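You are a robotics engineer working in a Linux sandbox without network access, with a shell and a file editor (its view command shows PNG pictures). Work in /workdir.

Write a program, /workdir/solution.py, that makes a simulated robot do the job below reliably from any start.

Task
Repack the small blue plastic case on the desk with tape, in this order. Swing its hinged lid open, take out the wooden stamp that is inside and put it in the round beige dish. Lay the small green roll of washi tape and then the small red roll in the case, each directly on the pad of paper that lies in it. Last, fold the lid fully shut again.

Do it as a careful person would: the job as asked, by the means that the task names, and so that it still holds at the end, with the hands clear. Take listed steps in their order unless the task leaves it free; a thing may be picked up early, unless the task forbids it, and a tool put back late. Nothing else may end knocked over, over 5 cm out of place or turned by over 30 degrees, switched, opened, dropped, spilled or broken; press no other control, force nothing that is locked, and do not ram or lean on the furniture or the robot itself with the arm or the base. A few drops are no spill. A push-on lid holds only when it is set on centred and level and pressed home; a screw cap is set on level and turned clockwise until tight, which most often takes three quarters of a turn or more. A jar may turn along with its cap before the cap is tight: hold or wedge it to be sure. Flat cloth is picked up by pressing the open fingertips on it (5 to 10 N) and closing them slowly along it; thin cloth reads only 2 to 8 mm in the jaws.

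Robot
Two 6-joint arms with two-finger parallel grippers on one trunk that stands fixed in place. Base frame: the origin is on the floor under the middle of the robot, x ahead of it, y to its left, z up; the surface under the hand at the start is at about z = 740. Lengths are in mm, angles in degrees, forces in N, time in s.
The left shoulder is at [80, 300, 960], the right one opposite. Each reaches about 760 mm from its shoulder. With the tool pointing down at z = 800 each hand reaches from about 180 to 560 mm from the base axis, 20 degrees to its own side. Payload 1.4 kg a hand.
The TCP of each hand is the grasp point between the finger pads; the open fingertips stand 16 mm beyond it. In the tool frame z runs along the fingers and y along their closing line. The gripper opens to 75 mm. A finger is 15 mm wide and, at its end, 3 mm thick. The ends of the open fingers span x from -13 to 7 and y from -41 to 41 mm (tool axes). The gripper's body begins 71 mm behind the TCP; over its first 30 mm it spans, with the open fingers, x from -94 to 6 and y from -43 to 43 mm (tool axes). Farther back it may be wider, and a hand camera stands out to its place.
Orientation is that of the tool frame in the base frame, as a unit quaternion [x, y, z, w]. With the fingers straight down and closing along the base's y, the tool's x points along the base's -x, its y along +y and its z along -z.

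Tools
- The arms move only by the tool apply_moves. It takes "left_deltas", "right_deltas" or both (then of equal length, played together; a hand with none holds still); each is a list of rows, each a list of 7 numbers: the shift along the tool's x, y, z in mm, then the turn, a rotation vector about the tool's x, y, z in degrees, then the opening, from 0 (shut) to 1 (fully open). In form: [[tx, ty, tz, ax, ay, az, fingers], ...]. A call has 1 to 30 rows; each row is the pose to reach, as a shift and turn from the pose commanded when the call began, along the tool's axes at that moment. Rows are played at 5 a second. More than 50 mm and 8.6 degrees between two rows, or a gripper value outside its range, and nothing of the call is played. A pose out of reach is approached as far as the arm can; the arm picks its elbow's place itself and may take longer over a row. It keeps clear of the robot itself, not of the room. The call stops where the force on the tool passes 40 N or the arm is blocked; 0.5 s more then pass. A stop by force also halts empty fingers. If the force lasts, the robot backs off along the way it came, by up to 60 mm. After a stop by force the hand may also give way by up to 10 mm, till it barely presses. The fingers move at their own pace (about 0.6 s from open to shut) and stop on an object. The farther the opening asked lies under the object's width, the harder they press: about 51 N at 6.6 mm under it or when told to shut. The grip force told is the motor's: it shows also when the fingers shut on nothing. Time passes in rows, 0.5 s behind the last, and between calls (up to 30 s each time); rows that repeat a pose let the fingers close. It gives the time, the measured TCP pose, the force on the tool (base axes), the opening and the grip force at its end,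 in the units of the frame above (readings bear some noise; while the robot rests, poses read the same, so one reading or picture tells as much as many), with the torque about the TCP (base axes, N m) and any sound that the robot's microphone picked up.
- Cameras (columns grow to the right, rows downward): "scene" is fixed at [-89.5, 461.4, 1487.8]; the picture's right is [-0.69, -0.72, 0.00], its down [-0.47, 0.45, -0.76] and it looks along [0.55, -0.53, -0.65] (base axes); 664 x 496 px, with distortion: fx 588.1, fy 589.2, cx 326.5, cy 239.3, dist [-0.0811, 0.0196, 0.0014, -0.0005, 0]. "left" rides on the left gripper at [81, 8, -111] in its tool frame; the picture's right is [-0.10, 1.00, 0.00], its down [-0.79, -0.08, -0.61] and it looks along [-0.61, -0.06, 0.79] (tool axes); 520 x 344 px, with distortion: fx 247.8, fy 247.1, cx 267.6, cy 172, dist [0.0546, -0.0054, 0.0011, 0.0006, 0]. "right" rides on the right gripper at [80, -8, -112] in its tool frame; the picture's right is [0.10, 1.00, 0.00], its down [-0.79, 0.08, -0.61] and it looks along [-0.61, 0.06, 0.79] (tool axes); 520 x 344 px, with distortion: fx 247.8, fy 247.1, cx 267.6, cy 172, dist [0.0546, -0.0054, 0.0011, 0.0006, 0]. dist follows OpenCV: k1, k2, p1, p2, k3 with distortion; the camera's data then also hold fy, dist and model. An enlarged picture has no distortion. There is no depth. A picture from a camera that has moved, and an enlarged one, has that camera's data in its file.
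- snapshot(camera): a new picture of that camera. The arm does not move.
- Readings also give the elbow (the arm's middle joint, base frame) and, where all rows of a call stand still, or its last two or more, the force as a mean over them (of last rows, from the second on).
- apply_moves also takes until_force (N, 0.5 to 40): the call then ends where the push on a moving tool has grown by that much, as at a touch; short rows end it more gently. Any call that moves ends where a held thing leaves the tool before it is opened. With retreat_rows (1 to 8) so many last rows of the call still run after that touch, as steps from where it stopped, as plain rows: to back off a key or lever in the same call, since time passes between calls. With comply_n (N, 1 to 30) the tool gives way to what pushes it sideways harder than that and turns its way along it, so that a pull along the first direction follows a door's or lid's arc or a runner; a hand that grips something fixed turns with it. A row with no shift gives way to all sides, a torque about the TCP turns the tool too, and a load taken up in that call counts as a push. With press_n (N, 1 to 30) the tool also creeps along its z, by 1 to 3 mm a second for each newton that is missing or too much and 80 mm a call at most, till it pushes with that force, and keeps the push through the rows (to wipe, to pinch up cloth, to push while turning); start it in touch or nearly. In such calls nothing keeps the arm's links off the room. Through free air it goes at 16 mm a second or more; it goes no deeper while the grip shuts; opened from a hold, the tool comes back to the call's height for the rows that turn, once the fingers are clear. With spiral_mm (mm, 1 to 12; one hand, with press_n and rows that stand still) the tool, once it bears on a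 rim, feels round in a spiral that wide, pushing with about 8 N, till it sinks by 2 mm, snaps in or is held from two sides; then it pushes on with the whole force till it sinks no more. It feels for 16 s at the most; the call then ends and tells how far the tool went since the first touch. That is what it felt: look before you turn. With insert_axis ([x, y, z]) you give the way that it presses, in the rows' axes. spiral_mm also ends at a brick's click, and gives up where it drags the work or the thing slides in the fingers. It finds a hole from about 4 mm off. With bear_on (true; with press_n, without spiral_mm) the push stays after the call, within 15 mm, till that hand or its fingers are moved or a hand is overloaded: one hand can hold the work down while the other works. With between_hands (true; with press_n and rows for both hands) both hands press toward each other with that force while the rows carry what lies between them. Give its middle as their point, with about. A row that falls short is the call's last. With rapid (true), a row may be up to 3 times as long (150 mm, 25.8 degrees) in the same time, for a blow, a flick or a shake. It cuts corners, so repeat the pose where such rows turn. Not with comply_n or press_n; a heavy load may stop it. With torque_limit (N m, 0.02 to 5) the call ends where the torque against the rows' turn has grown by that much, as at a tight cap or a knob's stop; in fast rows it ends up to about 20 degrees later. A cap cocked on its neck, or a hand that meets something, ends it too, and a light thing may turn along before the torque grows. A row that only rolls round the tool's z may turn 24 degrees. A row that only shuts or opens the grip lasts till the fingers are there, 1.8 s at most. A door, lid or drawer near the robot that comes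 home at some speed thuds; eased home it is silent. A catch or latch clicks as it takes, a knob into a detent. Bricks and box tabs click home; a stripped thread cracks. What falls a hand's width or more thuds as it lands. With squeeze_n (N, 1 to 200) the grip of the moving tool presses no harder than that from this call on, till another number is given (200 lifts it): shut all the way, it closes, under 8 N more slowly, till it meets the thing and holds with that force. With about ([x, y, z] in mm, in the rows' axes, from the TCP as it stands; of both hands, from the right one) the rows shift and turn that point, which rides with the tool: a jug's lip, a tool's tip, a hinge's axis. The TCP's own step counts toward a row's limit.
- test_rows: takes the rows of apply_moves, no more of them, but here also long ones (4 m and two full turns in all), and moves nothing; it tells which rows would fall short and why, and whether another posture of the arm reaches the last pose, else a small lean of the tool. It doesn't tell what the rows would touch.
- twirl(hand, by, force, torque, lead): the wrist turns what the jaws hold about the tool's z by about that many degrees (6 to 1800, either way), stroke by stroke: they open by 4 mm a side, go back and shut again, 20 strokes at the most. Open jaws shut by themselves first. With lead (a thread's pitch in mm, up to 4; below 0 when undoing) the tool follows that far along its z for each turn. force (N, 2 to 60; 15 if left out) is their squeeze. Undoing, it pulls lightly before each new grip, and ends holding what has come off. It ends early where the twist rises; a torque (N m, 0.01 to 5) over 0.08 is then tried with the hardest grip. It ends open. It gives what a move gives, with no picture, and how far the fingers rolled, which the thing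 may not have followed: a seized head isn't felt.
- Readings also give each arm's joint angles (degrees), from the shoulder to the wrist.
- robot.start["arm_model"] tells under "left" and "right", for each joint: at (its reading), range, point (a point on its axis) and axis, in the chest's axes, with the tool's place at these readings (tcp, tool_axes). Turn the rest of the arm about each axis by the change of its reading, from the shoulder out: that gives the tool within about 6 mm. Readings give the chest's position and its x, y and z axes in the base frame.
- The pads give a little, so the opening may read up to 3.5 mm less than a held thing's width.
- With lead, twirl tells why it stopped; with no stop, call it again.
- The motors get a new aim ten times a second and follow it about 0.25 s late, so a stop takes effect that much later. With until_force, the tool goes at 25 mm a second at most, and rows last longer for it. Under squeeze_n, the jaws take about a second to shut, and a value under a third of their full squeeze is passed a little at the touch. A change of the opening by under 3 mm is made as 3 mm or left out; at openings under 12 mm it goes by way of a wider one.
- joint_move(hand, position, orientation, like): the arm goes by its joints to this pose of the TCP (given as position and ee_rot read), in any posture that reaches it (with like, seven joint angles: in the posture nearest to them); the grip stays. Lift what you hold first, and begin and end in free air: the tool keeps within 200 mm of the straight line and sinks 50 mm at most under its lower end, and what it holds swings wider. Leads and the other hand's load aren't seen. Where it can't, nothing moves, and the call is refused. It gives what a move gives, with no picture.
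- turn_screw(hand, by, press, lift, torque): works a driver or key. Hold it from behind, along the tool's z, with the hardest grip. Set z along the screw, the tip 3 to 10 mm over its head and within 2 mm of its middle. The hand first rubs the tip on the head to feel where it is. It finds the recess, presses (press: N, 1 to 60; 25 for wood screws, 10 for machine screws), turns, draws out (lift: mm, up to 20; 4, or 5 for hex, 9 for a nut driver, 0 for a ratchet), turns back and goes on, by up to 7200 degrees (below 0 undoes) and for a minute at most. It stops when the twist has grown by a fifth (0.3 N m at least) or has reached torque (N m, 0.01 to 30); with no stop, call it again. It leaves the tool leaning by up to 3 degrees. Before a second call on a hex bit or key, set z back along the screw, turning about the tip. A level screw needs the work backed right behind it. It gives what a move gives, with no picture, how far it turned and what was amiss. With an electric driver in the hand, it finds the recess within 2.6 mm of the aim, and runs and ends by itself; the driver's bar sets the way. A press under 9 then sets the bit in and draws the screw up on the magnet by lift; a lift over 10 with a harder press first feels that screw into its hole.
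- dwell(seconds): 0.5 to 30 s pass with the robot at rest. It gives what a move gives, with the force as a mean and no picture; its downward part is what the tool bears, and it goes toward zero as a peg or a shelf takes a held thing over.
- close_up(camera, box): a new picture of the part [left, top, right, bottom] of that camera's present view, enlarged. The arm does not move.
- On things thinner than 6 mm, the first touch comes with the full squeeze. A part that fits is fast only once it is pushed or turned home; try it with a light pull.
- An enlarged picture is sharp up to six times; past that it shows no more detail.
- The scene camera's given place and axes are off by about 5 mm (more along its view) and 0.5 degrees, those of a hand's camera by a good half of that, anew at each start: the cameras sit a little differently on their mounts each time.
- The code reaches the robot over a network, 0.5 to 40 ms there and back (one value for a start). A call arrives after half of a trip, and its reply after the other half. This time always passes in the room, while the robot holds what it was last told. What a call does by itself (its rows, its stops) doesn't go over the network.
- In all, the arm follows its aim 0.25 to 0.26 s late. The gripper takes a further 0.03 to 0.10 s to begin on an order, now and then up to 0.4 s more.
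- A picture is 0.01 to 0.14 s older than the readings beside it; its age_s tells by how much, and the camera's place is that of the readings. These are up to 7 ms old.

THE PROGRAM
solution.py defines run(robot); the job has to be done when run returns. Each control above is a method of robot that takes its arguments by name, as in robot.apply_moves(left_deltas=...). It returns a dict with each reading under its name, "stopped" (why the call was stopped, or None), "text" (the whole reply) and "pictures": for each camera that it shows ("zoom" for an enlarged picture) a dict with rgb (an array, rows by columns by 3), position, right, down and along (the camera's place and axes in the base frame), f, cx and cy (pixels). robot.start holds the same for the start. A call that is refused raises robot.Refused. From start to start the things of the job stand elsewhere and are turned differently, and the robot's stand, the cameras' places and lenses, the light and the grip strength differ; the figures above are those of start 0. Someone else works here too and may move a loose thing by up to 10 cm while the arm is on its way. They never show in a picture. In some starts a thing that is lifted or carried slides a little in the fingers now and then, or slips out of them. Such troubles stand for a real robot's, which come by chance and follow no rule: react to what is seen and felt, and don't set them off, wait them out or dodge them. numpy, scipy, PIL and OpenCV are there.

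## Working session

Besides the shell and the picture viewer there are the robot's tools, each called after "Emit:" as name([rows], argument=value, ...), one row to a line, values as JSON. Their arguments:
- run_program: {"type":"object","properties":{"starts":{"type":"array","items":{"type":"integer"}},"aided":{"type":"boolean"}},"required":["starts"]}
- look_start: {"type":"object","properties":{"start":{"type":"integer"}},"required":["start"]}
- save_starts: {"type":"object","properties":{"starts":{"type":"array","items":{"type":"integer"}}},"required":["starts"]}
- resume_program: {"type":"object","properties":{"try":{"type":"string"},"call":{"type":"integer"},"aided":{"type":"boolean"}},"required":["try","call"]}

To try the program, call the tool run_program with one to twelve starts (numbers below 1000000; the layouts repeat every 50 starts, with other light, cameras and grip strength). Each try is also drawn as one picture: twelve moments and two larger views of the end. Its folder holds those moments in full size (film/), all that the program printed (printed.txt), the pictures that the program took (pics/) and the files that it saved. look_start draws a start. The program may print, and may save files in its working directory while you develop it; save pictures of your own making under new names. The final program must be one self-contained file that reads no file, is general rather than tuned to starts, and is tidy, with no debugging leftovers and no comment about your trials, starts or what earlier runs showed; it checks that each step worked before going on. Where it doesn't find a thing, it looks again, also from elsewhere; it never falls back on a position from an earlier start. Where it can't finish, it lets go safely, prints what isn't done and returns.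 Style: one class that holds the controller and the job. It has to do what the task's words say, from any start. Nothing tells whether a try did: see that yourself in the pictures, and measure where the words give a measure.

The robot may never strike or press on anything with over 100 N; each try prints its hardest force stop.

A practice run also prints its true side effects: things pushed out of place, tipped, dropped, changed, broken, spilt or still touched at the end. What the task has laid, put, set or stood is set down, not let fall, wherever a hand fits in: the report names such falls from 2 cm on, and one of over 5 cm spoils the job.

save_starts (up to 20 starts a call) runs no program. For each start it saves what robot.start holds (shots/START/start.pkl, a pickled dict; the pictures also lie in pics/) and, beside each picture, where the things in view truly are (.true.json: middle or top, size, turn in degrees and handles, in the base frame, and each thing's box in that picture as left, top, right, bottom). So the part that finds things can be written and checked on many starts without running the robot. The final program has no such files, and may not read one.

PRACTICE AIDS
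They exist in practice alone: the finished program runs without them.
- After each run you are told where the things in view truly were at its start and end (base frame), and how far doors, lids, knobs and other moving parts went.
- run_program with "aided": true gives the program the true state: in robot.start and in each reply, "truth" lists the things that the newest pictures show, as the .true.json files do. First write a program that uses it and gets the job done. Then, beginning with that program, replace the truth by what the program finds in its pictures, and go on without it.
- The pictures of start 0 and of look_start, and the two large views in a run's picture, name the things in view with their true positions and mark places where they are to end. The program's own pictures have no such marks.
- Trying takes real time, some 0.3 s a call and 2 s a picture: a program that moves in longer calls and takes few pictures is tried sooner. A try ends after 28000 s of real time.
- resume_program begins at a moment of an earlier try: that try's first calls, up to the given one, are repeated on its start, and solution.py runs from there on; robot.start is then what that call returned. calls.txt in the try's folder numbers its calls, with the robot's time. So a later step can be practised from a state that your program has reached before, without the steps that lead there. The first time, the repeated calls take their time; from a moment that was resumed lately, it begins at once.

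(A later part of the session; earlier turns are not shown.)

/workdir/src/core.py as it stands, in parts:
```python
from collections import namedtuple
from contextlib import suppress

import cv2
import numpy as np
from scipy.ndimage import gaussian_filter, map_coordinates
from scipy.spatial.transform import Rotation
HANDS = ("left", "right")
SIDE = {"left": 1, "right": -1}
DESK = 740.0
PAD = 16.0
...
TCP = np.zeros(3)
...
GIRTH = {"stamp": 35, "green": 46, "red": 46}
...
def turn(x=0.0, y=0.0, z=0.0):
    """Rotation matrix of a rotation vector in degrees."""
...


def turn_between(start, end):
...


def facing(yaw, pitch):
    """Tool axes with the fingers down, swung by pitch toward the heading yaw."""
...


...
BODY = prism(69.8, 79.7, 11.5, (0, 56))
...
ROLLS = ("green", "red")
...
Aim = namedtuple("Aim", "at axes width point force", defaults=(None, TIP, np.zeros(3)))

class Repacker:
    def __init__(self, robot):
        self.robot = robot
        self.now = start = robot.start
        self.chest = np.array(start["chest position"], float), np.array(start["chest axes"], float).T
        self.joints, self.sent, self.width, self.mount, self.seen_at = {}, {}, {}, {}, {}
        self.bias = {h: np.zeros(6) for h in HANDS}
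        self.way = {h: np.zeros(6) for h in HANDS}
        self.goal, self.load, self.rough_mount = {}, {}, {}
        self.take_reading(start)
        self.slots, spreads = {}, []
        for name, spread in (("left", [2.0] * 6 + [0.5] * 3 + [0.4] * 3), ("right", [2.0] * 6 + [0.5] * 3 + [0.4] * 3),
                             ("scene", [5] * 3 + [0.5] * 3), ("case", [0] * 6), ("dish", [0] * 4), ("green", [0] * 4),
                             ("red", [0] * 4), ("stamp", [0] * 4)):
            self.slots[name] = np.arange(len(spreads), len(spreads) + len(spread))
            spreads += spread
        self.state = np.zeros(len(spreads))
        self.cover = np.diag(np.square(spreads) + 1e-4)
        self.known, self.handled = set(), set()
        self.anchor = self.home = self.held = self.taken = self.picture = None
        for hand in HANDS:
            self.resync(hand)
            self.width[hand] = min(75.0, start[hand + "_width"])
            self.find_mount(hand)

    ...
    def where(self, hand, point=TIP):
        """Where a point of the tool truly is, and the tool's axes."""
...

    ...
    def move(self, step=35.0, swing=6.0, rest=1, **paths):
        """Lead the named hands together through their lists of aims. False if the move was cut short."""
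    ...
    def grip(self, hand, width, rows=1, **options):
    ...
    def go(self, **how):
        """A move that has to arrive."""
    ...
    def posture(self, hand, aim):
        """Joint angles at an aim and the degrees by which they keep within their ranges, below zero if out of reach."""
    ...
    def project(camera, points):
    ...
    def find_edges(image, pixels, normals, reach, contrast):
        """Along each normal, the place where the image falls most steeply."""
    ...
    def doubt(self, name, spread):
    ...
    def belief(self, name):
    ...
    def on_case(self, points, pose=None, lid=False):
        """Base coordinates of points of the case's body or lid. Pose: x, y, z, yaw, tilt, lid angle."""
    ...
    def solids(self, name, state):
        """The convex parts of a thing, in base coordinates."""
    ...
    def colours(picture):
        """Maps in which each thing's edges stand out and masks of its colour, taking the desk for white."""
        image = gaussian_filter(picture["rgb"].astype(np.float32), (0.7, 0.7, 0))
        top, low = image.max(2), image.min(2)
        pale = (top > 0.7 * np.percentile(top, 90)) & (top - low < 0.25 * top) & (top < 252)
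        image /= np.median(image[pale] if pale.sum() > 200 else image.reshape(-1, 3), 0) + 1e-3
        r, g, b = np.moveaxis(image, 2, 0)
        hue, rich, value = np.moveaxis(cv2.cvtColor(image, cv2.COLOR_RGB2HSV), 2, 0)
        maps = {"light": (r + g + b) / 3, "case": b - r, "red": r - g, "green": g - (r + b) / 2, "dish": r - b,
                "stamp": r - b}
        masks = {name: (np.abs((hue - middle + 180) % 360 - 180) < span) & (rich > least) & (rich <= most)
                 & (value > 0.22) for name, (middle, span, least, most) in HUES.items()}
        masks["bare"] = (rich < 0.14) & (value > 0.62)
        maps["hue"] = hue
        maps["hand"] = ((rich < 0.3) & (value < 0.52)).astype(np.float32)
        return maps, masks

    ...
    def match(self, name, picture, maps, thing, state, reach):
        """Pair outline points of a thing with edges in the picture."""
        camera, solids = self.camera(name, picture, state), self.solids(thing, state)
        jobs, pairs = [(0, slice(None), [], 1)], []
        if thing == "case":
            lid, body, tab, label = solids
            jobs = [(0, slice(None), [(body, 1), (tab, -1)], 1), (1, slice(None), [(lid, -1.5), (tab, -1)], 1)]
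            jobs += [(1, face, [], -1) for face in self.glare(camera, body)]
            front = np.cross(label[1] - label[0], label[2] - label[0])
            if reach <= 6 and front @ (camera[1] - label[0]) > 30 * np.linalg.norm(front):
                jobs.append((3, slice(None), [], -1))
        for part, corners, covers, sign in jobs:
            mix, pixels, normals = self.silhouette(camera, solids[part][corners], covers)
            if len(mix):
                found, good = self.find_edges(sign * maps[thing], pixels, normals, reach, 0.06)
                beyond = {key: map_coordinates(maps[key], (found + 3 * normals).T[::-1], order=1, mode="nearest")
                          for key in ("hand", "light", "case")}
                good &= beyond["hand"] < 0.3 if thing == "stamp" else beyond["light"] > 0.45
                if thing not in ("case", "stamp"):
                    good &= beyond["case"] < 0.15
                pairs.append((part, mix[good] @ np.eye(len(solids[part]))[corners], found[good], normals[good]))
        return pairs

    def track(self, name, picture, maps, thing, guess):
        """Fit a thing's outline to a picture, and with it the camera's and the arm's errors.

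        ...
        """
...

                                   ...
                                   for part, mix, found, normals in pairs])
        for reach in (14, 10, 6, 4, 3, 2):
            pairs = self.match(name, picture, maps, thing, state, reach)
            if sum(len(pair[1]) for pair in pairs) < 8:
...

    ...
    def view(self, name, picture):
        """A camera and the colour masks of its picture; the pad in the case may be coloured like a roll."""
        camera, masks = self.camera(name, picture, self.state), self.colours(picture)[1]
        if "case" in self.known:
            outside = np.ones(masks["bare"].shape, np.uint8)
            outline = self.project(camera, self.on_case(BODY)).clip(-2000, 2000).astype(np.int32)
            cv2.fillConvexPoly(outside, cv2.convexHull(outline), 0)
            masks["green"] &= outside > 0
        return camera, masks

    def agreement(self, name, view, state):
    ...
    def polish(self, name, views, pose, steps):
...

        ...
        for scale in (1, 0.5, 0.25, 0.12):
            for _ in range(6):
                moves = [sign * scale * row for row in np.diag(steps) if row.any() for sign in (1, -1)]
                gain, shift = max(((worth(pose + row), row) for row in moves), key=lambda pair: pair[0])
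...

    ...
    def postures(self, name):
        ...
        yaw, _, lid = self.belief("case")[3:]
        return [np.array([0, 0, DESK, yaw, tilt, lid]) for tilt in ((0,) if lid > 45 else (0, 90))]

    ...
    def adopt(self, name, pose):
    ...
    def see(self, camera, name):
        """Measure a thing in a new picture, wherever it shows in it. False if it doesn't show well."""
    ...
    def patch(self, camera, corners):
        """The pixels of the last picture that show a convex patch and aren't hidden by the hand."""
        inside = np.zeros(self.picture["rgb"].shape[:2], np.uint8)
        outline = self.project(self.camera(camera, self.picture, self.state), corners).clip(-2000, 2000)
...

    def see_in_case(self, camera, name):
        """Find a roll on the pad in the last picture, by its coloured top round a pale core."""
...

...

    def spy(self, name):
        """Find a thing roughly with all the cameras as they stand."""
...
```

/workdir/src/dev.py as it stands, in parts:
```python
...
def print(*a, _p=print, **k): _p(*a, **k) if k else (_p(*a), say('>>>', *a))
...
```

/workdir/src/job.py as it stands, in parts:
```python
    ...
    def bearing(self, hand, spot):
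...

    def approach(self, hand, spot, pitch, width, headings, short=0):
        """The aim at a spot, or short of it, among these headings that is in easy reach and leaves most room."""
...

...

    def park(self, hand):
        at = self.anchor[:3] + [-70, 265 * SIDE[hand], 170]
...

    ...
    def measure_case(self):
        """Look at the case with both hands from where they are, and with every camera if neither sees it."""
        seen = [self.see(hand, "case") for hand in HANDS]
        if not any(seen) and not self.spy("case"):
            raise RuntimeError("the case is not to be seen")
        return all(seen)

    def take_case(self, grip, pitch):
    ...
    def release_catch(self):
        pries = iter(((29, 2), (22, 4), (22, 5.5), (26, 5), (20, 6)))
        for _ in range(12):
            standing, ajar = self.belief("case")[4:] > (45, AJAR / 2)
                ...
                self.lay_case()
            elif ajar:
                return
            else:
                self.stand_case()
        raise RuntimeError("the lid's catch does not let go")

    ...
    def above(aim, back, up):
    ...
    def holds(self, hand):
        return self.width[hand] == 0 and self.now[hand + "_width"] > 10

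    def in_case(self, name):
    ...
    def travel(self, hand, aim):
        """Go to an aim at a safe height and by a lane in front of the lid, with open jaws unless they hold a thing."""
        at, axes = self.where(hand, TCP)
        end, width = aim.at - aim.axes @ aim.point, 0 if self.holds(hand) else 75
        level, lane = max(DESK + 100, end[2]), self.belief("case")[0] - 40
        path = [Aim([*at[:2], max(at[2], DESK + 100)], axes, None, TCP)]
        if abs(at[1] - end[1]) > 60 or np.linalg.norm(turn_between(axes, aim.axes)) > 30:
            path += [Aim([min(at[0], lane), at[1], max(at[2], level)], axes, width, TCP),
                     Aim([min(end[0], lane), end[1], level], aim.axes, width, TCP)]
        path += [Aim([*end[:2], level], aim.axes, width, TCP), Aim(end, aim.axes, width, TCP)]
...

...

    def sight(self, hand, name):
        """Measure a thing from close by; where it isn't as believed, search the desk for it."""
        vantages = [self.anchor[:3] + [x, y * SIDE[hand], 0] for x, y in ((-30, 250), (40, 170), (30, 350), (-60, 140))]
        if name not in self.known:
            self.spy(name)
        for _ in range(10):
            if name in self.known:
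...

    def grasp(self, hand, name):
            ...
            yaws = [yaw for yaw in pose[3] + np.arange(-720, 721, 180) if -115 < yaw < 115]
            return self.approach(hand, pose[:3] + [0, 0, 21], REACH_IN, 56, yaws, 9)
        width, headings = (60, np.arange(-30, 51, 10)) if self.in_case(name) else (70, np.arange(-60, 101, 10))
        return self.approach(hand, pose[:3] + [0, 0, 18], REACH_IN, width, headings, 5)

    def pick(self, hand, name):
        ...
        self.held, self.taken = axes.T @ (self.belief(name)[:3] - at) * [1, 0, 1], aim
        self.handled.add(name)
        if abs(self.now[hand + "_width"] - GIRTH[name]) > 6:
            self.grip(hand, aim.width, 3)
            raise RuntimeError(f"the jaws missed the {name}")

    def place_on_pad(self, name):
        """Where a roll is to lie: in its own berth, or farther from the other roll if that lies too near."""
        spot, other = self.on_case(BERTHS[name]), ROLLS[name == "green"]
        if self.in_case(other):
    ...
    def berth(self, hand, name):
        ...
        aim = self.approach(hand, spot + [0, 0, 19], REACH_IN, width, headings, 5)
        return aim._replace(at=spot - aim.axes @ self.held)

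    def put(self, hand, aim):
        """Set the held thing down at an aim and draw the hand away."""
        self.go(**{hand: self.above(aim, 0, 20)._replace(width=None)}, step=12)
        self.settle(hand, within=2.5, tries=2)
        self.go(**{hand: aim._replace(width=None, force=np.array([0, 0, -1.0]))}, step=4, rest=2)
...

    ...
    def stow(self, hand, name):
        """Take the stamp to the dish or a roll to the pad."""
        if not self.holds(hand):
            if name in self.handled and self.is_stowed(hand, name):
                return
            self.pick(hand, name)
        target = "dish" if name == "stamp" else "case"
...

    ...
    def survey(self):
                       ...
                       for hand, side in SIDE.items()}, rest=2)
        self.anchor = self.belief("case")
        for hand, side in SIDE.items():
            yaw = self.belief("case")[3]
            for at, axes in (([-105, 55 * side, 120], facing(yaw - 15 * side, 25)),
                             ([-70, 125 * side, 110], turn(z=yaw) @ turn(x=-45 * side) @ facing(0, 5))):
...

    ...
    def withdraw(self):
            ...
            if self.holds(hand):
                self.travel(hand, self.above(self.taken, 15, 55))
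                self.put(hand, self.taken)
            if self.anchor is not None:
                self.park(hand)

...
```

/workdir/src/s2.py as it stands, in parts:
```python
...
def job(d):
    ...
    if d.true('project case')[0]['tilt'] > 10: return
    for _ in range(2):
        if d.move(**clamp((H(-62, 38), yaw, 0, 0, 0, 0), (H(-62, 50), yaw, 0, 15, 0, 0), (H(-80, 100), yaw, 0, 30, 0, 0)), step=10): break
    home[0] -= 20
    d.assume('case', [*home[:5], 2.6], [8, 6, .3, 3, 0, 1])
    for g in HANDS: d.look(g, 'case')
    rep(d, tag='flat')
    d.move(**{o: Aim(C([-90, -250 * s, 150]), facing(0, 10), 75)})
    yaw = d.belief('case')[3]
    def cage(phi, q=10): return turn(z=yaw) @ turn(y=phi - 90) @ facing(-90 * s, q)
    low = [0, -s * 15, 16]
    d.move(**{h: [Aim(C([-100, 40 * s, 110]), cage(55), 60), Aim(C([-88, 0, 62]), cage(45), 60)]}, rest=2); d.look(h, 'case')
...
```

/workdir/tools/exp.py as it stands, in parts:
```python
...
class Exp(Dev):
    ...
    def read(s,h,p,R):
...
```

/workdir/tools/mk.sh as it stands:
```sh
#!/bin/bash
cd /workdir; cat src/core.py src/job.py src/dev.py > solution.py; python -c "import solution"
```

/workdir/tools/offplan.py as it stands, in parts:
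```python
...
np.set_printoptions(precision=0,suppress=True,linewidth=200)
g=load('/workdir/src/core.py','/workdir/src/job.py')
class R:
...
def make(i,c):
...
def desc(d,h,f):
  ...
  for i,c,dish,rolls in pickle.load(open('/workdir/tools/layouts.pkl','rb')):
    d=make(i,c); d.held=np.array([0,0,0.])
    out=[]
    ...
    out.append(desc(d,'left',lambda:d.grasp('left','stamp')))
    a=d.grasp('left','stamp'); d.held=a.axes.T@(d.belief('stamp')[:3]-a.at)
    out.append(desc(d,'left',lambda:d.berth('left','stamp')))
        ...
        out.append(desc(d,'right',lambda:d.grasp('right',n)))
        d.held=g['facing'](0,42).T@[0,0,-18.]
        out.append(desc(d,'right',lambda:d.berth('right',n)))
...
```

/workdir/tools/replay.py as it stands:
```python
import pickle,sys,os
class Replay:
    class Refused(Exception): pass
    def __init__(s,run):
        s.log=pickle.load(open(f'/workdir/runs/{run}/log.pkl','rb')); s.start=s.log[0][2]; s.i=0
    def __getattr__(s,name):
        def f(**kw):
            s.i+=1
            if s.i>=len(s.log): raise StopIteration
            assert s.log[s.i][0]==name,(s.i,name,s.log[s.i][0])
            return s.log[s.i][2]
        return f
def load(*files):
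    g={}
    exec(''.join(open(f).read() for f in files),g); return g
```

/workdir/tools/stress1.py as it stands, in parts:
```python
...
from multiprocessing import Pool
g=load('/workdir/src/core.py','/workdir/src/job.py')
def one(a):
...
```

```bash
cd /workdir; python - <<'EOF'
p='src/core.py'; s=open(p).read()
s=s.replace('from scipy.ndimage import gaussian_filter, map_coordinates','from scipy.ndimage import binary_fill_holes, gaussian_filter, map_coordinates')
s=s.replace('''        maps["hue"] = hue
''','''        maps["hue"], maps["bulk"] = hue, gaussian_filter(binary_fill_holes(masks["case"]).astype(np.float32), 1)
''')
s=s.replace('''        jobs, pairs = [(0, slice(None), [], 1)], []
        if thing == "case":
''','''        jobs, pairs, image = [(0, slice(None), [], 1)], [], maps["bulk" if thing == "case" and reach > 10 else thing]
        if thing == "case":
''')
s=s.replace('self.find_edges(sign * maps[thing], pixels','self.find_edges(sign * image, pixels')
s=s.replace('''        for reach in (14, 10, 6, 4, 3, 2):
            pairs = self.match''','''        for reach in (26, 14, 10, 6, 4, 3, 2)[thing != "case":]:
            pairs = self.match''')
open(p,'w').write(s)
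EOF
time python tools/stress1.py 4 1.2
```

```text
039_start0 [152 101 132 117 109 121]
039_start19 [139 122 142 127 123 126]
039_start7 [139 112 133 108 120 114]
040_start1 [133 104 131 111 111 116] s1:[99, 97, 127, 102, 107, 115] d1 s3:[133, 104, 125, 94, 110, 103] d0
040_start18 [128  93 123 118 112 124] s1:[104, 93, 122, 118, 112, 123] d1
040_start2 [133 104 139 109 110 125]
040_start20 [142 118 131 102 126 120]
040_start21 [163 117 144 103 116 125]
040_start27 [143 127 139 126 129 138]
040_start4 [132 112 132 108 110 118]
040_start5 [138 114 134 107 115 125]
bad 3 of 44
real	3m10.062s
user	6m10.299s
sys	0m2.463s
```

```bash
cd /workdir; python - <<'EOF'
p='src/core.py'; s=open(p).read()
s=s.replace('''        self.anchor = self.home = self.held = self.taken = self.picture = None
''','''        self.anchor = self.home = self.held = self.picture = None
        self.tilts = (0,)
''')
s=s.replace('''

class Repacker:''','''# A thing in the jaws: their opening on it, its foot and its corners in the tool frame, and the aim at which it was taken.
Held = namedtuple("Held", "hand girth foot corners source")


class Repacker:''')
s=s.replace('''        """A camera and the colour masks of its picture; the pad in the case may be coloured like a roll."""
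        camera, masks = self.camera(name, picture, self.state), self.colours(picture)[1]
        if "case" in self.known:
            outside = np.ones(masks["bare"].shape, np.uint8)
            outline = self.project(camera, self.on_case(BODY)).clip(-2000, 2000).astype(np.int32)
            cv2.fillConvexPoly(outside, cv2.convexHull(outline), 0)
            masks["green"] &= outside > 0
        return camera, masks
''','''        """A camera and the colour masks of its picture, without the green pad and what is in the jaws."""
        camera, masks = self.camera(name, picture, self.state), self.colours(picture)[1]
        if "case" in self.known:
            masks["green"] &= ~self.region(camera, self.on_case(BODY))
        if self.held and self.holds(self.held.hand):
            at, axes = self.where(self.held.hand, TCP)
            free = ~self.region(camera, at + 1.3 * self.held.corners @ axes.T)
            masks = {key: mask & free for key, mask in masks.items()}
        return camera, masks

    def region(self, camera, corners):
        """The pixels that a convex solid covers."""
        inside = np.zeros(camera[0]["rgb"].shape[:2], np.uint8)
        if (corners.mean(0) - camera[1]) @ camera[2][:, 2] > 10:
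            outline = self.project(camera, corners).clip(-2000, 2000).astype(np.int32)
            cv2.fillConvexPoly(inside, cv2.convexHull(outline), 1)
        return inside > 0
''')
a=s.index('        inside = np.zeros(self.picture["rgb"].shape[:2], np.uint8)'); b=s.index('    def see_in_case(')
s=s[:a]+'''        inside = self.region(self.camera(camera, self.picture, self.state), corners)
        return inside & (self.colours(self.picture)[0]["hand"] == 0)

'''+s[b:]
s=s.replace('for tilt in ((0,) if lid > 45 else (0, 90))]','for tilt in self.tilts]')
open(p,'w').write(s)

p='src/job.py'; s=open(p).read()
a=s.index('    def approach('); b=s.index('    def park(')
s=s[:a]+'''    def approach(self, hand, spot, pitch, width, headings, shorts):
        """Of the aims on these headings and so far short of a spot, the one that is in easy reach and leaves most room."""
        options = []
        for heading, short in product(headings, shorts):
            aim = Aim(spot - turn(z=heading) @ [short, 0, 0], facing(heading, pitch), width, TCP)
            room, leeway = self.room(hand, aim), self.posture(hand, aim)[1]
            if room > -3 and leeway > 1:
                detour = 0.03 * abs(heading - self.bearing(hand, spot)) + 0.05 * short
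                options.append((min(room, 22) + 2 * min(leeway, 8) - detour, aim))
        if not options:
            raise RuntimeError("there is no room to reach in")
        return max(options, key=lambda option: option[0])[1]

'''+s[b:]
s=s.replace('''        seen = [self.see(hand, "case") for hand in HANDS]
        if not any(seen) and not self.spy("case"):
            raise RuntimeError("the case is not to be seen")
        return all(seen)
''','''        for _ in range(2):
            places = [self.belief("case")[:2] for hand in HANDS if self.see(hand, "case")]
            if len(places) < 2 or np.linalg.norm(places[0] - places[1]) < 12:
                break
            for hand in HANDS:
                self.doubt(hand, [1.5] * 6)
        if not places and not self.spy("case"):
            raise RuntimeError("the case is not to be seen")
        return len(places) == 2
''')
s=s.replace('''        pries = iter(((29, 2), (22, 4), (22, 5.5), (26, 5), (20, 6)))
''','''        self.tilts, pries = (0, 90), iter(((29, 2), (22, 4), (22, 5.5), (26, 5), (20, 6)))
''')
s=s.replace('''            elif ajar:
                return
''','''            elif ajar:
                self.tilts = (0,)
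                return
''')
s=s.replace('''        return self.width[hand] == 0 and self.now[hand + "_width"] > 10
''','''        return self.held is not None and self.held.hand == hand and abs(self.now[hand + "_width"] - self.held.girth) < 5
''')
a=s.index('        level, lane = max(DESK + 100'); b=s.index('    def sight(')
s=s[:a]+'''        level, lane = max(DESK + 100, end[2]), max(self.belief("case")[0] - 40, 360)
        path = [Aim([*at[:2], max(at[2], DESK + 100)], axes, None, TCP)]
        if abs(at[1] - end[1]) > 60 or np.linalg.norm(turn_between(axes, aim.axes)) > 30:
            path += [Aim([min(max(at[0], 360), lane), at[1], max(at[2], level)], axes, width, TCP),
                     Aim([min(max(end[0], 360), lane), end[1], level], aim.axes, width, TCP)]
        path += [Aim([*end[:2], level], aim.axes, width, TCP), Aim(end, aim.axes, width, TCP)]
        self.go(**{hand: path}, step=25, rest=2)

    def watch(self, hand, spot, height=95):
        """Turn a hand's camera on a spot of the desk."""
        headings = np.arange(-60, 61, 15)
        self.travel(hand, self.approach(hand, np.r_[spot[:2], DESK + height], 20, 75, headings, (15, 40, 80, 130)))

'''+s[b:]
s=s.replace('REACH_IN, 56, yaws, 9)','REACH_IN, 56, yaws, [9])').replace('REACH_IN, width, headings, 5)','REACH_IN, width, headings, [5])')
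s=s.replace('''        at, axes = self.where(hand, TCP)
        self.held, self.taken = axes.T @ (self.belief(name)[:3] - at) * [1, 0, 1], aim
        self.handled.add(name)
        if abs(self.now[hand + "_width"] - GIRTH[name]) > 6:
            self.grip(hand, aim.width, 3)
            raise RuntimeError(f"the jaws missed the {name}")
''','''        self.handled.add(name)
        (at, axes), girth = self.where(hand, TCP), self.now[hand + "_width"]
        if abs(girth - GIRTH[name]) > 6:
            self.grip(hand, aim.width, 3)
            raise RuntimeError(f"the jaws missed the {name}")
        self.held = Held(hand, girth, (self.belief(name)[:3] - at) @ axes * [1, 0, 1],
                         (self.solids(name, self.state)[0] - at) @ axes, aim)
''')
s=s.replace('aim.axes @ self.held)','aim.axes @ self.held.foot)')
s=s.replace('''        self.go(**{hand: self.above(aim, 0, 20)._replace(width=None)}, step=12)
''','''        if not self.holds(hand):
            raise RuntimeError("the jaws have lost what they held")
        self.go(**{hand: self.above(aim, 0, 20)._replace(width=None)}, step=12)
''')
s=s.replace('''        self.grip(hand, aim.width, 3)
        self.go(**{hand: self.above(aim, 5, 25)}''','''        self.held = None
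        self.grip(hand, aim.width, 3)
        self.go(**{hand: self.above(aim, 5, 25)}''')
s=s.replace('''        if not self.holds(hand):
            if name in self.handled''','''        if not self.holds(hand):
            self.held = None
            if name in self.handled''')
s=s.replace('''                self.travel(hand, self.above(self.taken, 15, 55))
                self.put(hand, self.taken)
''','''                self.travel(hand, self.above(self.held.source, 15, 55))
                self.put(hand, self.held.source)
''')
s=s.replace('''            at, axes = self.where(hand, TCP)
            if at[2] < DESK + 95:
                self.move(**{hand: Aim([*at[:2], DESK + 100], axes, None, TCP)}, step=12)
''','''            at, axes = self.where(hand, TCP)
            self.move(**{hand: Aim([*at[:2], max(at[2], DESK + 100)], axes, None, TCP)}, step=12, rest=2)
''')
s=s.replace('''        self.anchor = self.belief("case")
        for hand, side in SIDE.items():''','''        self.anchor = self.belief("case")
        for name in ("dish", *ROLLS):
            self.spy(name)
        for hand, side in SIDE.items():''')
s=s.replace('''        if name not in self.known:
            self.spy(name)
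        for _ in range(10):''','''        if name == "stamp" and name not in self.known | self.handled:
            self.adopt(name, [*self.on_case([30, 0, PAD]), 0])
        elif name not in self.known:
            self.spy(name)
        for _ in range(10):''')
s=s.replace('for _ in range(6):\n            try:','for _ in range(8):\n            try:')
open(p,'w').write(s)
p='src/core.py'; s=open(p).read()
s=s.replace('from contextlib import suppress\n','from contextlib import suppress\nfrom itertools import product\n')
open(p,'w').write(s)
p='tools/offplan.py'; s=open(p).read()
s=s.replace("; d.held=np.array([0,0,0.])","").replace("d.held=a.axes.T@(d.belief('stamp')[:3]-a.at)","d.held=g['Held'](0,0,a.axes.T@(d.belief('stamp')[:3]-a.at),0,0)").replace("d.held=g['facing'](0,42).T@[0,0,-18.]","d.held=g['Held'](0,0,g['facing'](0,42).T@[5,0,-18.],0,0)")
open(p,'w').write(s)
EOF
tools/mk.sh; cat > /tmp/w.py <<'EOF'
import sys; sys.path.insert(0,'/workdir/tools')
from offplan import *
import time
for i,c,dish,rolls in pickle.load(open('/workdir/tools/layouts.pkl','rb'))[::2]:
    d=make(i,c); out=[]; t=time.time()
    for h,r in zip(('left','right','right'),dish+rolls):
        got=[]; d.travel=lambda hand,aim: got.append(aim)
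        s=np.array([c[0]+r[0],c[1]+r[1],740.]); d.watch(h,s); out.append(f'{r} '+desc(d,h,lambda:got[0])+f' s{np.linalg.norm((got[0].at-s)[:2]):.0f}')
    print(i,' | '.join(out),f'{time.time()-t:.1f}')
EOF
python /tmp/w.py
```

```text
0 (-32, 209) h -15 p20 r 27 m 46 s15 | (-53, -164) h  30 p20 r 26 m 48 s15 | (112, -266) h   0 p20 r 31 m 61 s80 0.4
2 (31, 166) h -30 p20 r 28 m 61 s15 | (-100, -293) h -60 p20 r 28 m 38 s15 | (51, -136) h  45 p20 r 26 m 58 s40 0.4
4 (9, 163) h -15 p20 r 30 m 51 s15 | (-37, -243) h   0 p20 r109 m 60 s15 | (59, -363) h -15 p20 r 34 m 50 s40 0.4
6 (-43, 162) h -15 p20 r 51 m 57 s15 | (44, -176) h   0 p20 r 27 m 48 s15 | (-100, -239) h   0 p20 r 72 m 52 s15 0.4
8 (-31, 219) h  30 p20 r 22 m 54 s15 | (-37, -224) h   0 p20 r 85 m 56 s15 | (63, -381) h -45 p20 r 22 m 51 s40 0.4
10 (-35, 178) h -15 p20 r 57 m 59 s15 | (14, -162) h  15 p20 r 25 m 57 s15 | (49, -336) h   0 p20 r 31 m 56 s15 0.4
12 (50, 209) h   0 p20 r 24 m 56 s15 | (-20, -242) h  15 p20 r 95 m 62 s15 | (62, -366) h   0 p20 r 34 m 58 s40 0.4
14 (8, 193) h -15 p20 r 34 m 60 s15 | (-114, -234) h  45 p20 r 35 m 41 s15 | (56, -213) h  15 p20 r 43 m 57 s40 0.4
16 (16, 192) h -15 p20 r 35 m 58 s15 | (-48, -214) h  15 p20 r 72 m 53 s15 | (-15, -294) h   0 p20 r 94 m 61 s15 0.4
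18 (25, 204) h   0 p20 r 30 m 59 s15 | (-27, -126) h  30 p20 r 29 m 57 s15 | (95, -214) h  15 p20 r 43 m 56 s80 0.4
20 (-83, 180) h -15 p20 r 70 m 59 s15 | (-61, -141) h  30 p20 r 39 m 59 s15 | (111, -328) h   0 p20 r 33 m 50 s80 0.5
22 (-17, 180) h -15 p20 r 51 m 62 s15 | (-85, -276) h  15 p20 r 35 m 44 s15 | (36, -140) h  30 p20 r 32 m 56 s40 0.4
24 (-88, 331) h  15 p20 r 35 m 56 s15 | (-72, -152) h  30 p20 r 50 m 60 s15 | (5, -254) h  15 p20 r 71 m 55 s15 0.4
26 (-92, 234) h -15 p20 r 28 m 45 s15 | (31, -185) h  15 p20 r 27 m 58 s15 | (68, -275) h   0 p20 r 37 m 57 s40 0.4
28 (-84, 221) h   0 p20 r 37 m 43 s15 | (46, -163) h  45 p20 r 22 m 48 s15 | (71, -365) h   0 p20 r 32 m 57 s40 0.4
```

Emit:
run_program(starts=[18,21,2,3,6,8,9,10], aided=true)

```text
start 18: the program ran to its end; ended at 272 s after 145 calls; force stops 0; side effects: none; picture: runs/042_start18/film.png
truly, at the start (base frame, mm): autumn leaves project case lid middle [459.0, 70.0, 798.0], turned to -0.0 degrees (shut 0.0, open 170.0); rubber stamp middle [460.0, 70.0, 771.0], turned -180.0 degrees; sorting dish middle [485.0, 274.0, 758.0], turned 81.0 degrees; washi tape middle [433.0, -56.0, 747.0], turned -54.0 degrees; paper pad middle [460.0, 70.0, 750.0], turned -90.0 degrees; washi tape middle [555.0, -144.0, 747.0], turned 126.0 degrees; class card middle [400.0, -330.0, 741.0], turned -180.0 degrees; sequin packet middle [536.0, 485.0, 875.0], turned 179.0 degrees; sequin packet middle [532.0, 487.0, 846.0], turned 180.0 degrees; sequin packet middle [536.0, 486.0, 817.0], turned 178.0 degrees; basket middle [535.0, 490.0, 802.0], turned -90.0 degrees; sequin packet middle [531.0, 493.0, 788.0], turned -179.0 degrees; stapler arm middle [635.0, 339.0, 781.0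], turned to -0.0 degrees (shut 0.0, open 9.0); sequin packet middle [532.0, 489.0, 759.0], turned -178.0 degrees; coloured pencil middle [648.0, 214.0, 910.0], turned -176.0 degrees; coloured pencil middle [646.0, 198.0, 910.0], turned -117.0 degrees
truly, at the end (base frame, mm): autumn leaves project case lid middle [535.0, 68.0, 870.0], turned to 95.0 degrees (shut 0.0, open 170.0); rubber stamp middle [476.0, 273.0, 760.0], turned 178.0 degrees; sorting dish middle [483.0, 274.0, 758.0], turned 80.0 degrees; washi tape middle [433.0, -56.0, 747.0], turned -54.0 degrees; paper pad middle [466.0, 70.0, 750.0], turned -92.0 degrees; washi tape middle [555.0, -144.0, 747.0], turned 126.0 degrees; sequin packet middle [536.0, 485.0, 875.0], turned 179.0 degrees; sequin packet middle [532.0, 487.0, 846.0], turned 180.0 degrees; class card middle [400.0, -330.0, 741.0], turned -180.0 degrees; sequin packet middle [536.0, 486.0, 817.0], turned 178.0 degrees; basket middle [535.0, 490.0, 802.0], turned -90.0 degrees; sequin packet middle [531.0, 493.0, 788.0], turned -179.0 degrees; sequin packet middle [532.0, 489.0, 759.0], turned -178.0 degrees; stapler arm middle [635.0, 339.0, 781.0], turned to -0.0 degrees (shut 0.0, open 9.0); gel pen middle [655.0, -109.0, 979.0], turned -31.0 degrees; coloured pencil middle [648.0, 214.0, 910.0], turned -176.0 degrees
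truly, parts that move: autumn leaves project case lid turns from 0 (shut) to 170 (open) degrees: -0 at the start, -0 to 104 on the way, 95 at the end; stapler arm turns from 0 (shut) to 9 (open) degrees: -0 at the start, -0 to -0 on the way, -0 at the end
Trying to lay the green roll in the case: the green is no longer where it was
Trying to lay the green roll in the case: the green is no longer where it was
Trying to lay the green roll in the case: the green is no longer where it was
Trying to lay the green roll in the case: the green is no longer where it was
Trying to lay the green roll in the case: the green is no longer where it was
Trying to lay the green roll in the case: the green is no longer where it was
Trying to lay the green roll in the case: the green is no longer where it was
Trying to lay the green roll in the case: the green is no longer where it was
Not done: lay the green roll in the case; lay the red roll in the case; shut the lid

start 21: the program ran to its end; ended at 336 s after 178 calls; force stops 0; side effects: none; picture: runs/042_start21/film.png
truly, at the start (base frame, mm): autumn leaves project case lid middle [459.0, -30.0, 798.0], turned to -0.0 degrees (shut 0.0, open 170.0); rubber stamp middle [460.0, -30.0, 771.0], turned -180.0 degrees; sorting dish middle [445.0, 192.0, 758.0], turned 19.0 degrees; washi tape middle [410.0, -317.0, 747.0], turned 44.0 degrees; paper pad middle [460.0, -30.0, 750.0], turned -90.0 degrees; washi tape middle [535.0, -160.0, 747.0], turned -89.0 degrees; sequin packet middle [536.0, 385.0, 875.0], turned 179.0 degrees; sequin packet middle [532.0, 387.0, 846.0], turned 180.0 degrees; sequin packet middle [536.0, 386.0, 817.0], turned 178.0 degrees; class card middle [400.0, -430.0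, 741.0], turned -180.0 degrees; sequin packet middle [531.0, 393.0, 788.0], turned -179.0 degrees; basket middle [535.0, 390.0, 802.0], turned -90.0 degrees; sequin packet middle [532.0, 389.0, 759.0], turned -178.0 degrees; stapler arm middle [635.0, 239.0, 781.0], turned to -0.0 degrees (shut 0.0, open 9.0); stapler middle [635.0, 240.0, 756.0], turned -100.0 degrees; gel pen middle [655.0, -209.0, 979.0], turned -31.0 degrees
truly, at the end (base frame, mm): autumn leaves project case lid middle [453.0, -30.0, 798.0], turned to -0.0 degrees (shut 0.0, open 170.0); rubber stamp middle [443.0, 196.0, 760.0], turned 174.0 degrees; sorting dish middle [447.0, 193.0, 758.0], turned 20.0 degrees; washi tape middle [439.0, -6.0, 763.0], turned 72.0 degrees; paper pad middle [464.0, -29.0, 750.0], turned -88.0 degrees; washi tape middle [479.0, -51.0, 763.0], turned -164.0 degrees; sequin packet middle [536.0, 385.0, 875.0], turned 179.0 degrees; class card middle [400.0, -430.0, 741.0], turned -180.0 degrees; sequin packet middle [532.0, 387.0, 846.0], turned 180.0 degrees; sequin packet middle [536.0, 386.0, 817.0], turned 178.0 degrees; basket middle [535.0, 390.0, 802.0], turned -90.0 degrees; sequin packet middle [531.0, 393.0, 788.0], turned -179.0 degrees; gel pen middle [655.0, -209.0, 979.0], turned -31.0 degrees; gel pen middle [667.0, -240.0, 1006.0], turned -177.0 degrees; gel pen middle [670.0, -318.0, 1006.0], turned 180.0 degrees; gel pen middle [670.0, -350.0, 1006.0], turned 180.0 degrees
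truly, parts that move: autumn leaves project case lid turns from 0 (shut) to 170 (open) degrees: -0 at the start, -0 to 104 on the way, -0 at the end; stapler arm turns from 0 (shut) to 9 (open) degrees: -0 at the start, -0 to -0 on the way, -0 at the end
The case is repacked and shut.

start 2: the program ran to its end; ended at 317 s after 162 calls; force stops 0; side effects: none; picture: runs/042_start2/film.png
truly, at the start (base frame, mm): autumn leaves project case lid middle [409.0, 20.0, 798.0], turned to -0.0 degrees (shut 0.0, open 170.0); rubber stamp middle [410.0, 20.0, 771.0], turned -180.0 degrees; sorting dish middle [441.0, 186.0, 758.0], turned -174.0 degrees; washi tape middle [310.0, -273.0, 747.0], turned -173.0 degrees; paper pad middle [410.0, 20.0, 750.0], turned -90.0 degrees; washi tape middle [461.0, -116.0, 747.0], turned -127.0 degrees; sequin packet middle [486.0, 435.0, 875.0], turned 179.0 degrees; sequin packet middle [482.0, 437.0, 846.0], turned 180.0 degrees; class card middle [350.0, -380.0, 741.0], turned -180.0 degrees; sequin packet middle [486.0, 436.0, 817.0], turned 178.0 degrees; basket middle [485.0, 440.0, 802.0], turned -90.0 degrees; sequin packet middle [481.0, 443.0, 788.0], turned -179.0 degrees; sequin packet middle [482.0, 439.0, 759.0], turned -178.0 degrees; stapler arm middle [585.0, 289.0, 781.0], turned to -0.0 degrees (shut 0.0, open 9.0); stapler middle [585.0, 290.0, 756.0], turned -100.0 degrees; coloured pencil middle [598.0, 164.0, 910.0], turned -176.0 degrees
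truly, at the end (base frame, mm): autumn leaves project case lid middle [403.0, 24.0, 798.0], turned to -0.0 degrees (shut 0.0, open 170.0); rubber stamp middle [429.0, 189.0, 760.0], turned 165.0 degrees; sorting dish middle [435.0, 186.0, 758.0], turned -172.0 degrees; washi tape middle [386.0, 45.0, 763.0], turned -92.0 degrees; paper pad middle [414.0, 24.0, 750.0], turned -88.0 degrees; washi tape middle [431.0, 2.0, 763.0], turned 164.0 degrees; sequin packet middle [486.0, 435.0, 875.0], turned 179.0 degrees; class card middle [350.0, -380.0, 741.0], turned -180.0 degrees; sequin packet middle [482.0, 437.0, 846.0], turned 180.0 degrees; sequin packet middle [486.0, 436.0, 817.0], turned 178.0 degrees; basket middle [485.0, 440.0, 802.0], turned -90.0 degrees; sequin packet middle [481.0, 443.0, 788.0], turned -179.0 degrees; gel pen middle [605.0, -159.0, 979.0], turned -31.0 degrees; sequin packet middle [482.0, 439.0, 759.0], turned -178.0 degrees; gel pen middle [620.0, -268.0, 1006.0], turned 180.0 degrees; gel pen middle [617.0, -190.0, 1006.0], turned -177.0 degrees
truly, parts that move: autumn leaves project case lid turns from 0 (shut) to 170 (open) degrees: -0 at the start, -0 to 104 on the way, -0 at the end; stapler arm turns from 0 (shut) to 9 (open) degrees: -0 at the start, -0 to -0 on the way, -0 at the end
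The case is repacked and shut.

start 3: the program ran to its end; ended at 324 s after 178 calls; force stops 0; side effects: none; picture: runs/042_start3/film.png
truly, at the start (base frame, mm): autumn leaves project case lid middle [459.0, 20.0, 798.0], turned to -0.0 degrees (shut 0.0, open 170.0); rubber stamp middle [460.0, 20.0, 771.0], turned -180.0 degrees; sorting dish middle [399.0, 187.0, 758.0], turned 163.0 degrees; washi tape middle [410.0, -233.0, 747.0], turned -90.0 degrees; paper pad middle [460.0, 20.0, 750.0], turned -90.0 degrees; washi tape middle [489.0, -167.0, 747.0], turned 136.0 degrees; class card middle [400.0, -380.0, 741.0], turned -180.0 degrees; sequin packet middle [536.0, 435.0, 875.0], turned 179.0 degrees; sequin packet middle [532.0, 437.0, 846.0], turned 180.0 degrees; sequin packet middle [536.0, 436.0, 817.0], turned 178.0 degrees; basket middle [535.0, 440.0, 802.0], turned -90.0 degrees; sequin packet middle [531.0, 443.0, 788.0], turned -179.0 degrees; sequin packet middle [532.0, 439.0, 759.0], turned -178.0 degrees; stapler arm middle [635.0, 289.0, 781.0], turned to -0.0 degrees (shut 0.0, open 9.0); stapler middle [635.0, 290.0, 756.0], turned -100.0 degrees; coloured pencil middle [648.0, 164.0, 910.0], turned -176.0 degrees
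truly, at the end (base frame, mm): autumn leaves project case lid middle [450.0, 22.0, 798.0], turned to -0.0 degrees (shut 0.0, open 170.0); rubber stamp middle [396.0, 190.0, 760.0], turned 163.0 degrees; sorting dish middle [402.0, 188.0, 758.0], turned 162.0 degrees; washi tape middle [437.0, 44.0, 763.0], turned -83.0 degrees; paper pad middle [462.0, 22.0, 750.0], turned -91.0 degrees; washi tape middle [473.0, -2.0, 763.0], turned 102.0 degrees; sequin packet middle [536.0, 435.0, 875.0], turned 179.0 degrees; sequin packet middle [532.0, 437.0, 846.0], turned 180.0 degrees; class card middle [400.0, -380.0, 741.0], turned -180.0 degrees; sequin packet middle [536.0, 436.0, 817.0], turned 178.0 degrees; basket middle [535.0, 440.0, 802.0], turned -90.0 degrees; gel pen middle [655.0, -159.0, 979.0], turned -31.0 degrees; coloured pencil middle [648.0, 164.0, 910.0], turned -176.0 degrees; stapler arm middle [635.0, 289.0, 781.0], turned to -0.0 degrees (shut 0.0, open 9.0); gel pen middle [670.0, -268.0, 1006.0], turned 180.0 degrees; gel pen middle [667.0, -190.0, 1006.0], turned -177.0 degrees
truly, parts that move: autumn leaves project case lid turns from 0 (shut) to 170 (open) degrees: -0 at the start, -0 to 103.9 on the way, -0 at the end; stapler arm turns from 0 (shut) to 9 (open) degrees: -0 at the start, -0 to -0 on the way, -0 at the end
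Trying to lay the red roll in the case: stopped in row 6 (right hand): the held thing left the tool; the commanded pose is now the measured one
The case is repacked and shut.

start 6: the program ran to its end; ended at 312 s after 163 calls; force stops 0; side effects: none; picture: runs/042_start6/film.png
truly, at the start (base frame, mm): autumn leaves project case lid middle [509.0, -30.0, 798.0], turned to -0.0 degrees (shut 0.0, open 170.0); rubber stamp middle [510.0, -30.0, 771.0], turned -180.0 degrees; sorting dish middle [467.0, 132.0, 758.0], turned -53.0 degrees; washi tape middle [554.0, -206.0, 747.0], turned -138.0 degrees; paper pad middle [510.0, -30.0, 750.0], turned -90.0 degrees; washi tape middle [410.0, -269.0, 747.0], turned 28.0 degrees; class card middle [450.0, -430.0, 741.0], turned -180.0 degrees; sequin packet middle [586.0, 385.0, 875.0], turned 179.0 degrees; sequin packet middle [582.0, 387.0, 846.0], turned 180.0 degrees; sequin packet middle [586.0, 386.0, 817.0], turned 178.0 degrees; sequin packet middle [581.0, 393.0, 788.0], turned -179.0 degrees; basket middle [585.0, 390.0, 802.0], turned -90.0 degrees; sequin packet middle [582.0, 389.0, 759.0], turned -178.0 degrees; stapler arm middle [685.0, 239.0, 781.0], turned to -0.0 degrees (shut 0.0, open 9.0); project case middle [510.0, -30.0, 768.0], turned -90.0 degrees; stapler middle [685.0, 240.0, 756.0], turned -100.0 degrees
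truly, at the end (base frame, mm): autumn leaves project case lid middle [484.0, -32.0, 798.0], turned to -0.0 degrees (shut 0.0, open 170.0); rubber stamp middle [461.0, 135.0, 760.0], turned 161.0 degrees; sorting dish middle [466.0, 133.0, 758.0], turned -53.0 degrees; washi tape middle [469.0, -11.0, 763.0], turned -128.0 degrees; paper pad middle [496.0, -32.0, 750.0], turned -88.0 degrees; washi tape middle [507.0, -53.0, 763.0], turned 18.0 degrees; sequin packet middle [586.0, 385.0, 875.0], turned 179.0 degrees; sequin packet middle [582.0, 387.0, 846.0], turned 180.0 degrees; class card middle [450.0, -430.0, 741.0], turned -180.0 degrees; basket middle [585.0, 390.0, 802.0], turned -90.0 degrees; gel pen middle [705.0, -209.0, 979.0], turned -31.0 degrees; gel pen middle [720.0, -318.0, 1006.0], turned 180.0 degrees; gel pen middle [717.0, -240.0, 1006.0], turned -177.0 degrees; coloured pencil middle [698.0, 114.0, 910.0], turned -176.0 degrees; gel pen middle [720.0, -350.0, 1006.0], turned 180.0 degrees; stapler arm middle [685.0, 239.0, 781.0], turned to -0.0 degrees (shut 0.0, open 9.0)
truly, parts that move: autumn leaves project case lid turns from 0 (shut) to 170 (open) degrees: -0 at the start, -0 to 104.1 on the way, -0 at the end; stapler arm turns from 0 (shut) to 9 (open) degrees: -0 at the start, -0 to -0 on the way, -0 at the end
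The case is repacked and shut.

start 8: the program ran to its end; ended at 355 s after 187 calls; force stops 0; side effects: none; picture: runs/042_start8/film.png
truly, at the start (base frame, mm): autumn leaves project case lid middle [459.0, -30.0, 798.0], turned to -0.0 degrees (shut 0.0, open 170.0); rubber stamp middle [460.0, -30.0, 771.0], turned -180.0 degrees; sorting dish middle [429.0, 189.0, 758.0], turned -147.0 degrees; washi tape middle [423.0, -254.0, 747.0], turned 168.0 degrees; paper pad middle [460.0, -30.0, 750.0], turned -90.0 degrees; washi tape middle [523.0, -411.0, 747.0], turned -169.0 degrees; sequin packet middle [536.0, 385.0, 875.0], turned 179.0 degrees; sequin packet middle [532.0, 387.0, 846.0], turned 180.0 degrees; sequin packet middle [536.0, 386.0, 817.0], turned 178.0 degrees; sequin packet middle [531.0, 393.0, 788.0], turned -179.0 degrees; basket middle [535.0, 390.0, 802.0], turned -90.0 degrees; class card middle [400.0, -430.0, 741.0], turned -180.0 degrees; sequin packet middle [532.0, 389.0, 759.0], turned -178.0 degrees; stapler arm middle [635.0, 239.0, 781.0], turned to -0.0 degrees (shut 0.0, open 9.0); stapler middle [635.0, 240.0, 756.0], turned -100.0 degrees; gel pen middle [670.0, -318.0, 1006.0], turned 180.0 degrees
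truly, at the end (base frame, mm): autumn leaves project case lid middle [455.0, -30.0, 798.0], turned to -0.0 degrees (shut 0.0, open 170.0); rubber stamp middle [428.0, 194.0, 760.0], turned 164.0 degrees; sorting dish middle [430.0, 191.0, 758.0], turned -146.0 degrees; washi tape middle [438.0, -8.0, 763.0], turned -174.0 degrees; paper pad middle [466.0, -30.0, 750.0], turned -88.0 degrees; washi tape middle [478.0, -50.0, 763.0], turned -125.0 degrees; sequin packet middle [536.0, 385.0, 875.0], turned 179.0 degrees; class card middle [400.0, -430.0, 741.0], turned -180.0 degrees; sequin packet middle [532.0, 387.0, 846.0], turned 180.0 degrees; sequin packet middle [536.0, 386.0, 817.0], turned 178.0 degrees; basket middle [535.0, 390.0, 802.0], turned -90.0 degrees; sequin packet middle [531.0, 393.0, 788.0], turned -179.0 degrees; sequin packet middle [532.0, 389.0, 759.0], turned -178.0 degrees; gel pen middle [655.0, -209.0, 979.0], turned -31.0 degrees; gel pen middle [670.0, -318.0, 1006.0], turned 180.0 degrees; gel pen middle [667.0, -240.0, 1006.0], turned -177.0 degrees
truly, parts that move: autumn leaves project case lid turns from 0 (shut) to 170 (open) degrees: -0 at the start, -0 to 104.1 on the way, -0 at the end; stapler arm turns from 0 (shut) to 9 (open) degrees: -0 at the start, -0 to -0 on the way, -0 at the end
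Trying to lay the green roll in the case: stopped in row 6 (right hand): the held thing left the tool; the commanded pose is now the measured one
Trying to lay the green roll in the case: the green is no longer where it was
The case is repacked and shut.

start 9: the program ran to its end; ended at 422 s after 256 calls; force stops 0; side effects: none; picture: runs/042_start9/film.png
truly, at the start (base frame, mm): autumn leaves project case lid middle [459.0, 70.0, 798.0], turned to -0.0 degrees (shut 0.0, open 170.0); rubber stamp middle [460.0, 70.0, 771.0], turned -180.0 degrees; sorting dish middle [397.0, 280.0, 758.0], turned -35.0 degrees; washi tape middle [510.0, -100.0, 747.0], turned 38.0 degrees; paper pad middle [460.0, 70.0, 750.0], turned -90.0 degrees; washi tape middle [416.0, -107.0, 747.0], turned -38.0 degrees; class card middle [400.0, -330.0, 741.0], turned -180.0 degrees; sequin packet middle [536.0, 485.0, 875.0], turned 179.0 degrees; sequin packet middle [532.0, 487.0, 846.0], turned 180.0 degrees; sequin packet middle [536.0, 486.0, 817.0], turned 178.0 degrees; basket middle [535.0, 490.0, 802.0], turned -90.0 degrees; sequin packet middle [531.0, 493.0, 788.0], turned -179.0 degrees; stapler arm middle [635.0, 339.0, 781.0], turned to -0.0 degrees (shut 0.0, open 9.0); project case middle [460.0, 70.0, 768.0], turned -90.0 degrees; coloured pencil middle [648.0, 214.0, 910.0], turned -176.0 degrees; sequin packet middle [532.0, 489.0, 759.0], turned -178.0 degrees
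truly, at the end (base frame, mm): autumn leaves project case lid middle [553.0, 61.0, 870.0], turned to 92.5 degrees (shut 0.0, open 170.0); rubber stamp middle [513.0, 38.0, 771.0], turned 177.0 degrees; sorting dish middle [397.0, 280.0, 758.0], turned -36.0 degrees; washi tape middle [510.0, -100.0, 747.0], turned 38.0 degrees; paper pad middle [487.0, 65.0, 750.0], turned -90.0 degrees; washi tape middle [416.0, -107.0, 747.0], turned -38.0 degrees; sequin packet middle [536.0, 485.0, 875.0], turned 179.0 degrees; sequin packet middle [532.0, 487.0, 846.0], turned 180.0 degrees; class card middle [400.0, -330.0, 741.0], turned -180.0 degrees; sequin packet middle [536.0, 486.0, 817.0], turned 178.0 degrees; basket middle [535.0, 490.0, 802.0], turned -90.0 degrees; sequin packet middle [531.0, 493.0, 788.0], turned -179.0 degrees; sequin packet middle [532.0, 489.0, 759.0], turned -178.0 degrees; gel pen middle [655.0, -109.0, 979.0], turned -31.0 degrees; stapler arm middle [635.0, 339.0, 781.0], turned to -0.0 degrees (shut 0.0, open 9.0); gel pen middle [670.0, -218.0, 1006.0], turned 180.0 degrees
truly, parts that move: autumn leaves project case lid turns from 0 (shut) to 170 (open) degrees: -0 at the start, -0 to 101.6 on the way, 92.5 at the end; stapler arm turns from 0 (shut) to 9 (open) degrees: -0 at the start, -0 to -0 on the way, -0 at the end
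Trying to open the lid: the lid's catch does not let go
Trying to put the stamp in the dish: something holds the arm back
Trying to put the stamp in the dish: something holds the arm back
Trying to put the stamp in the dish: something holds the arm back
Trying to put the stamp in the dish: something holds the arm back
Trying to put the stamp in the dish: something holds the arm back
Trying to put the stamp in the dish: something holds the arm back
Trying to put the stamp in the dish: something holds the arm back
Trying to put the stamp in the dish: something holds the arm back
Not done: put the stamp in the dish; lay the green roll in the case; lay the red roll in the case; shut the lid

start 10: the program ran to its end; ended at 302 s after 158 calls; force stops 0; side effects: none; picture: runs/042_start10/film.png
truly, at the start (base frame, mm): autumn leaves project case lid middle [459.0, 20.0, 798.0], turned to -0.0 degrees (shut 0.0, open 170.0); rubber stamp middle [460.0, 20.0, 771.0], turned -180.0 degrees; sorting dish middle [425.0, 198.0, 758.0], turned -2.0 degrees; washi tape middle [474.0, -142.0, 747.0], turned 107.0 degrees; paper pad middle [460.0, 20.0, 750.0], turned -90.0 degrees; washi tape middle [509.0, -316.0, 747.0], turned 71.0 degrees; class card middle [400.0, -380.0, 741.0], turned -180.0 degrees; sequin packet middle [536.0, 435.0, 875.0], turned 179.0 degrees; sequin packet middle [532.0, 437.0, 846.0], turned 180.0 degrees; sequin packet middle [536.0, 436.0, 817.0], turned 178.0 degrees; basket middle [535.0, 440.0, 802.0], turned -90.0 degrees; sequin packet middle [531.0, 443.0, 788.0], turned -179.0 degrees; sequin packet middle [532.0, 439.0, 759.0], turned -178.0 degrees; stapler arm middle [635.0, 289.0, 781.0], turned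 to -0.0 degrees (shut 0.0, open 9.0); stapler middle [635.0, 290.0, 756.0], turned -100.0 degrees; coloured pencil middle [648.0, 164.0, 910.0], turned -176.0 degrees
truly, at the end (base frame, mm): autumn leaves project case lid middle [452.0, 23.0, 798.0], turned to -0.0 degrees (shut 0.0, open 170.0); rubber stamp middle [415.0, 199.0, 760.0], turned 168.0 degrees; sorting dish middle [422.0, 199.0, 758.0], turned -3.0 degrees; washi tape middle [439.0, 42.0, 763.0], turned 105.0 degrees; paper pad middle [463.0, 22.0, 750.0], turned -92.0 degrees; washi tape middle [475.0, -2.0, 763.0], turned 57.0 degrees; sequin packet middle [536.0, 435.0, 875.0], turned 179.0 degrees; sequin packet middle [532.0, 437.0, 846.0], turned 180.0 degrees; class card middle [400.0, -380.0, 741.0], turned -180.0 degrees; basket middle [535.0, 440.0, 802.0], turned -90.0 degrees; stapler arm middle [635.0, 289.0, 781.0], turned to -0.0 degrees (shut 0.0, open 9.0); coloured pencil middle [648.0, 164.0, 910.0], turned -176.0 degrees; gel pen middle [655.0, -159.0, 979.0], turned -31.0 degrees; coloured pencil middle [646.0, 148.0, 910.0], turned -117.0 degrees; gel pen middle [667.0, -190.0, 1006.0], turned -177.0 degrees; gel pen middle [670.0, -268.0, 1006.0], turned 180.0 degrees
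truly, parts that move: autumn leaves project case lid turns from 0 (shut) to 170 (open) degrees: -0 at the start, -0 to 103.6 on the way, -0 at the end; stapler arm turns from 0 (shut) to 9 (open) degrees: -0 at the start, -0 to -0 on the way, -0 at the end
The case is repacked and shut.
```

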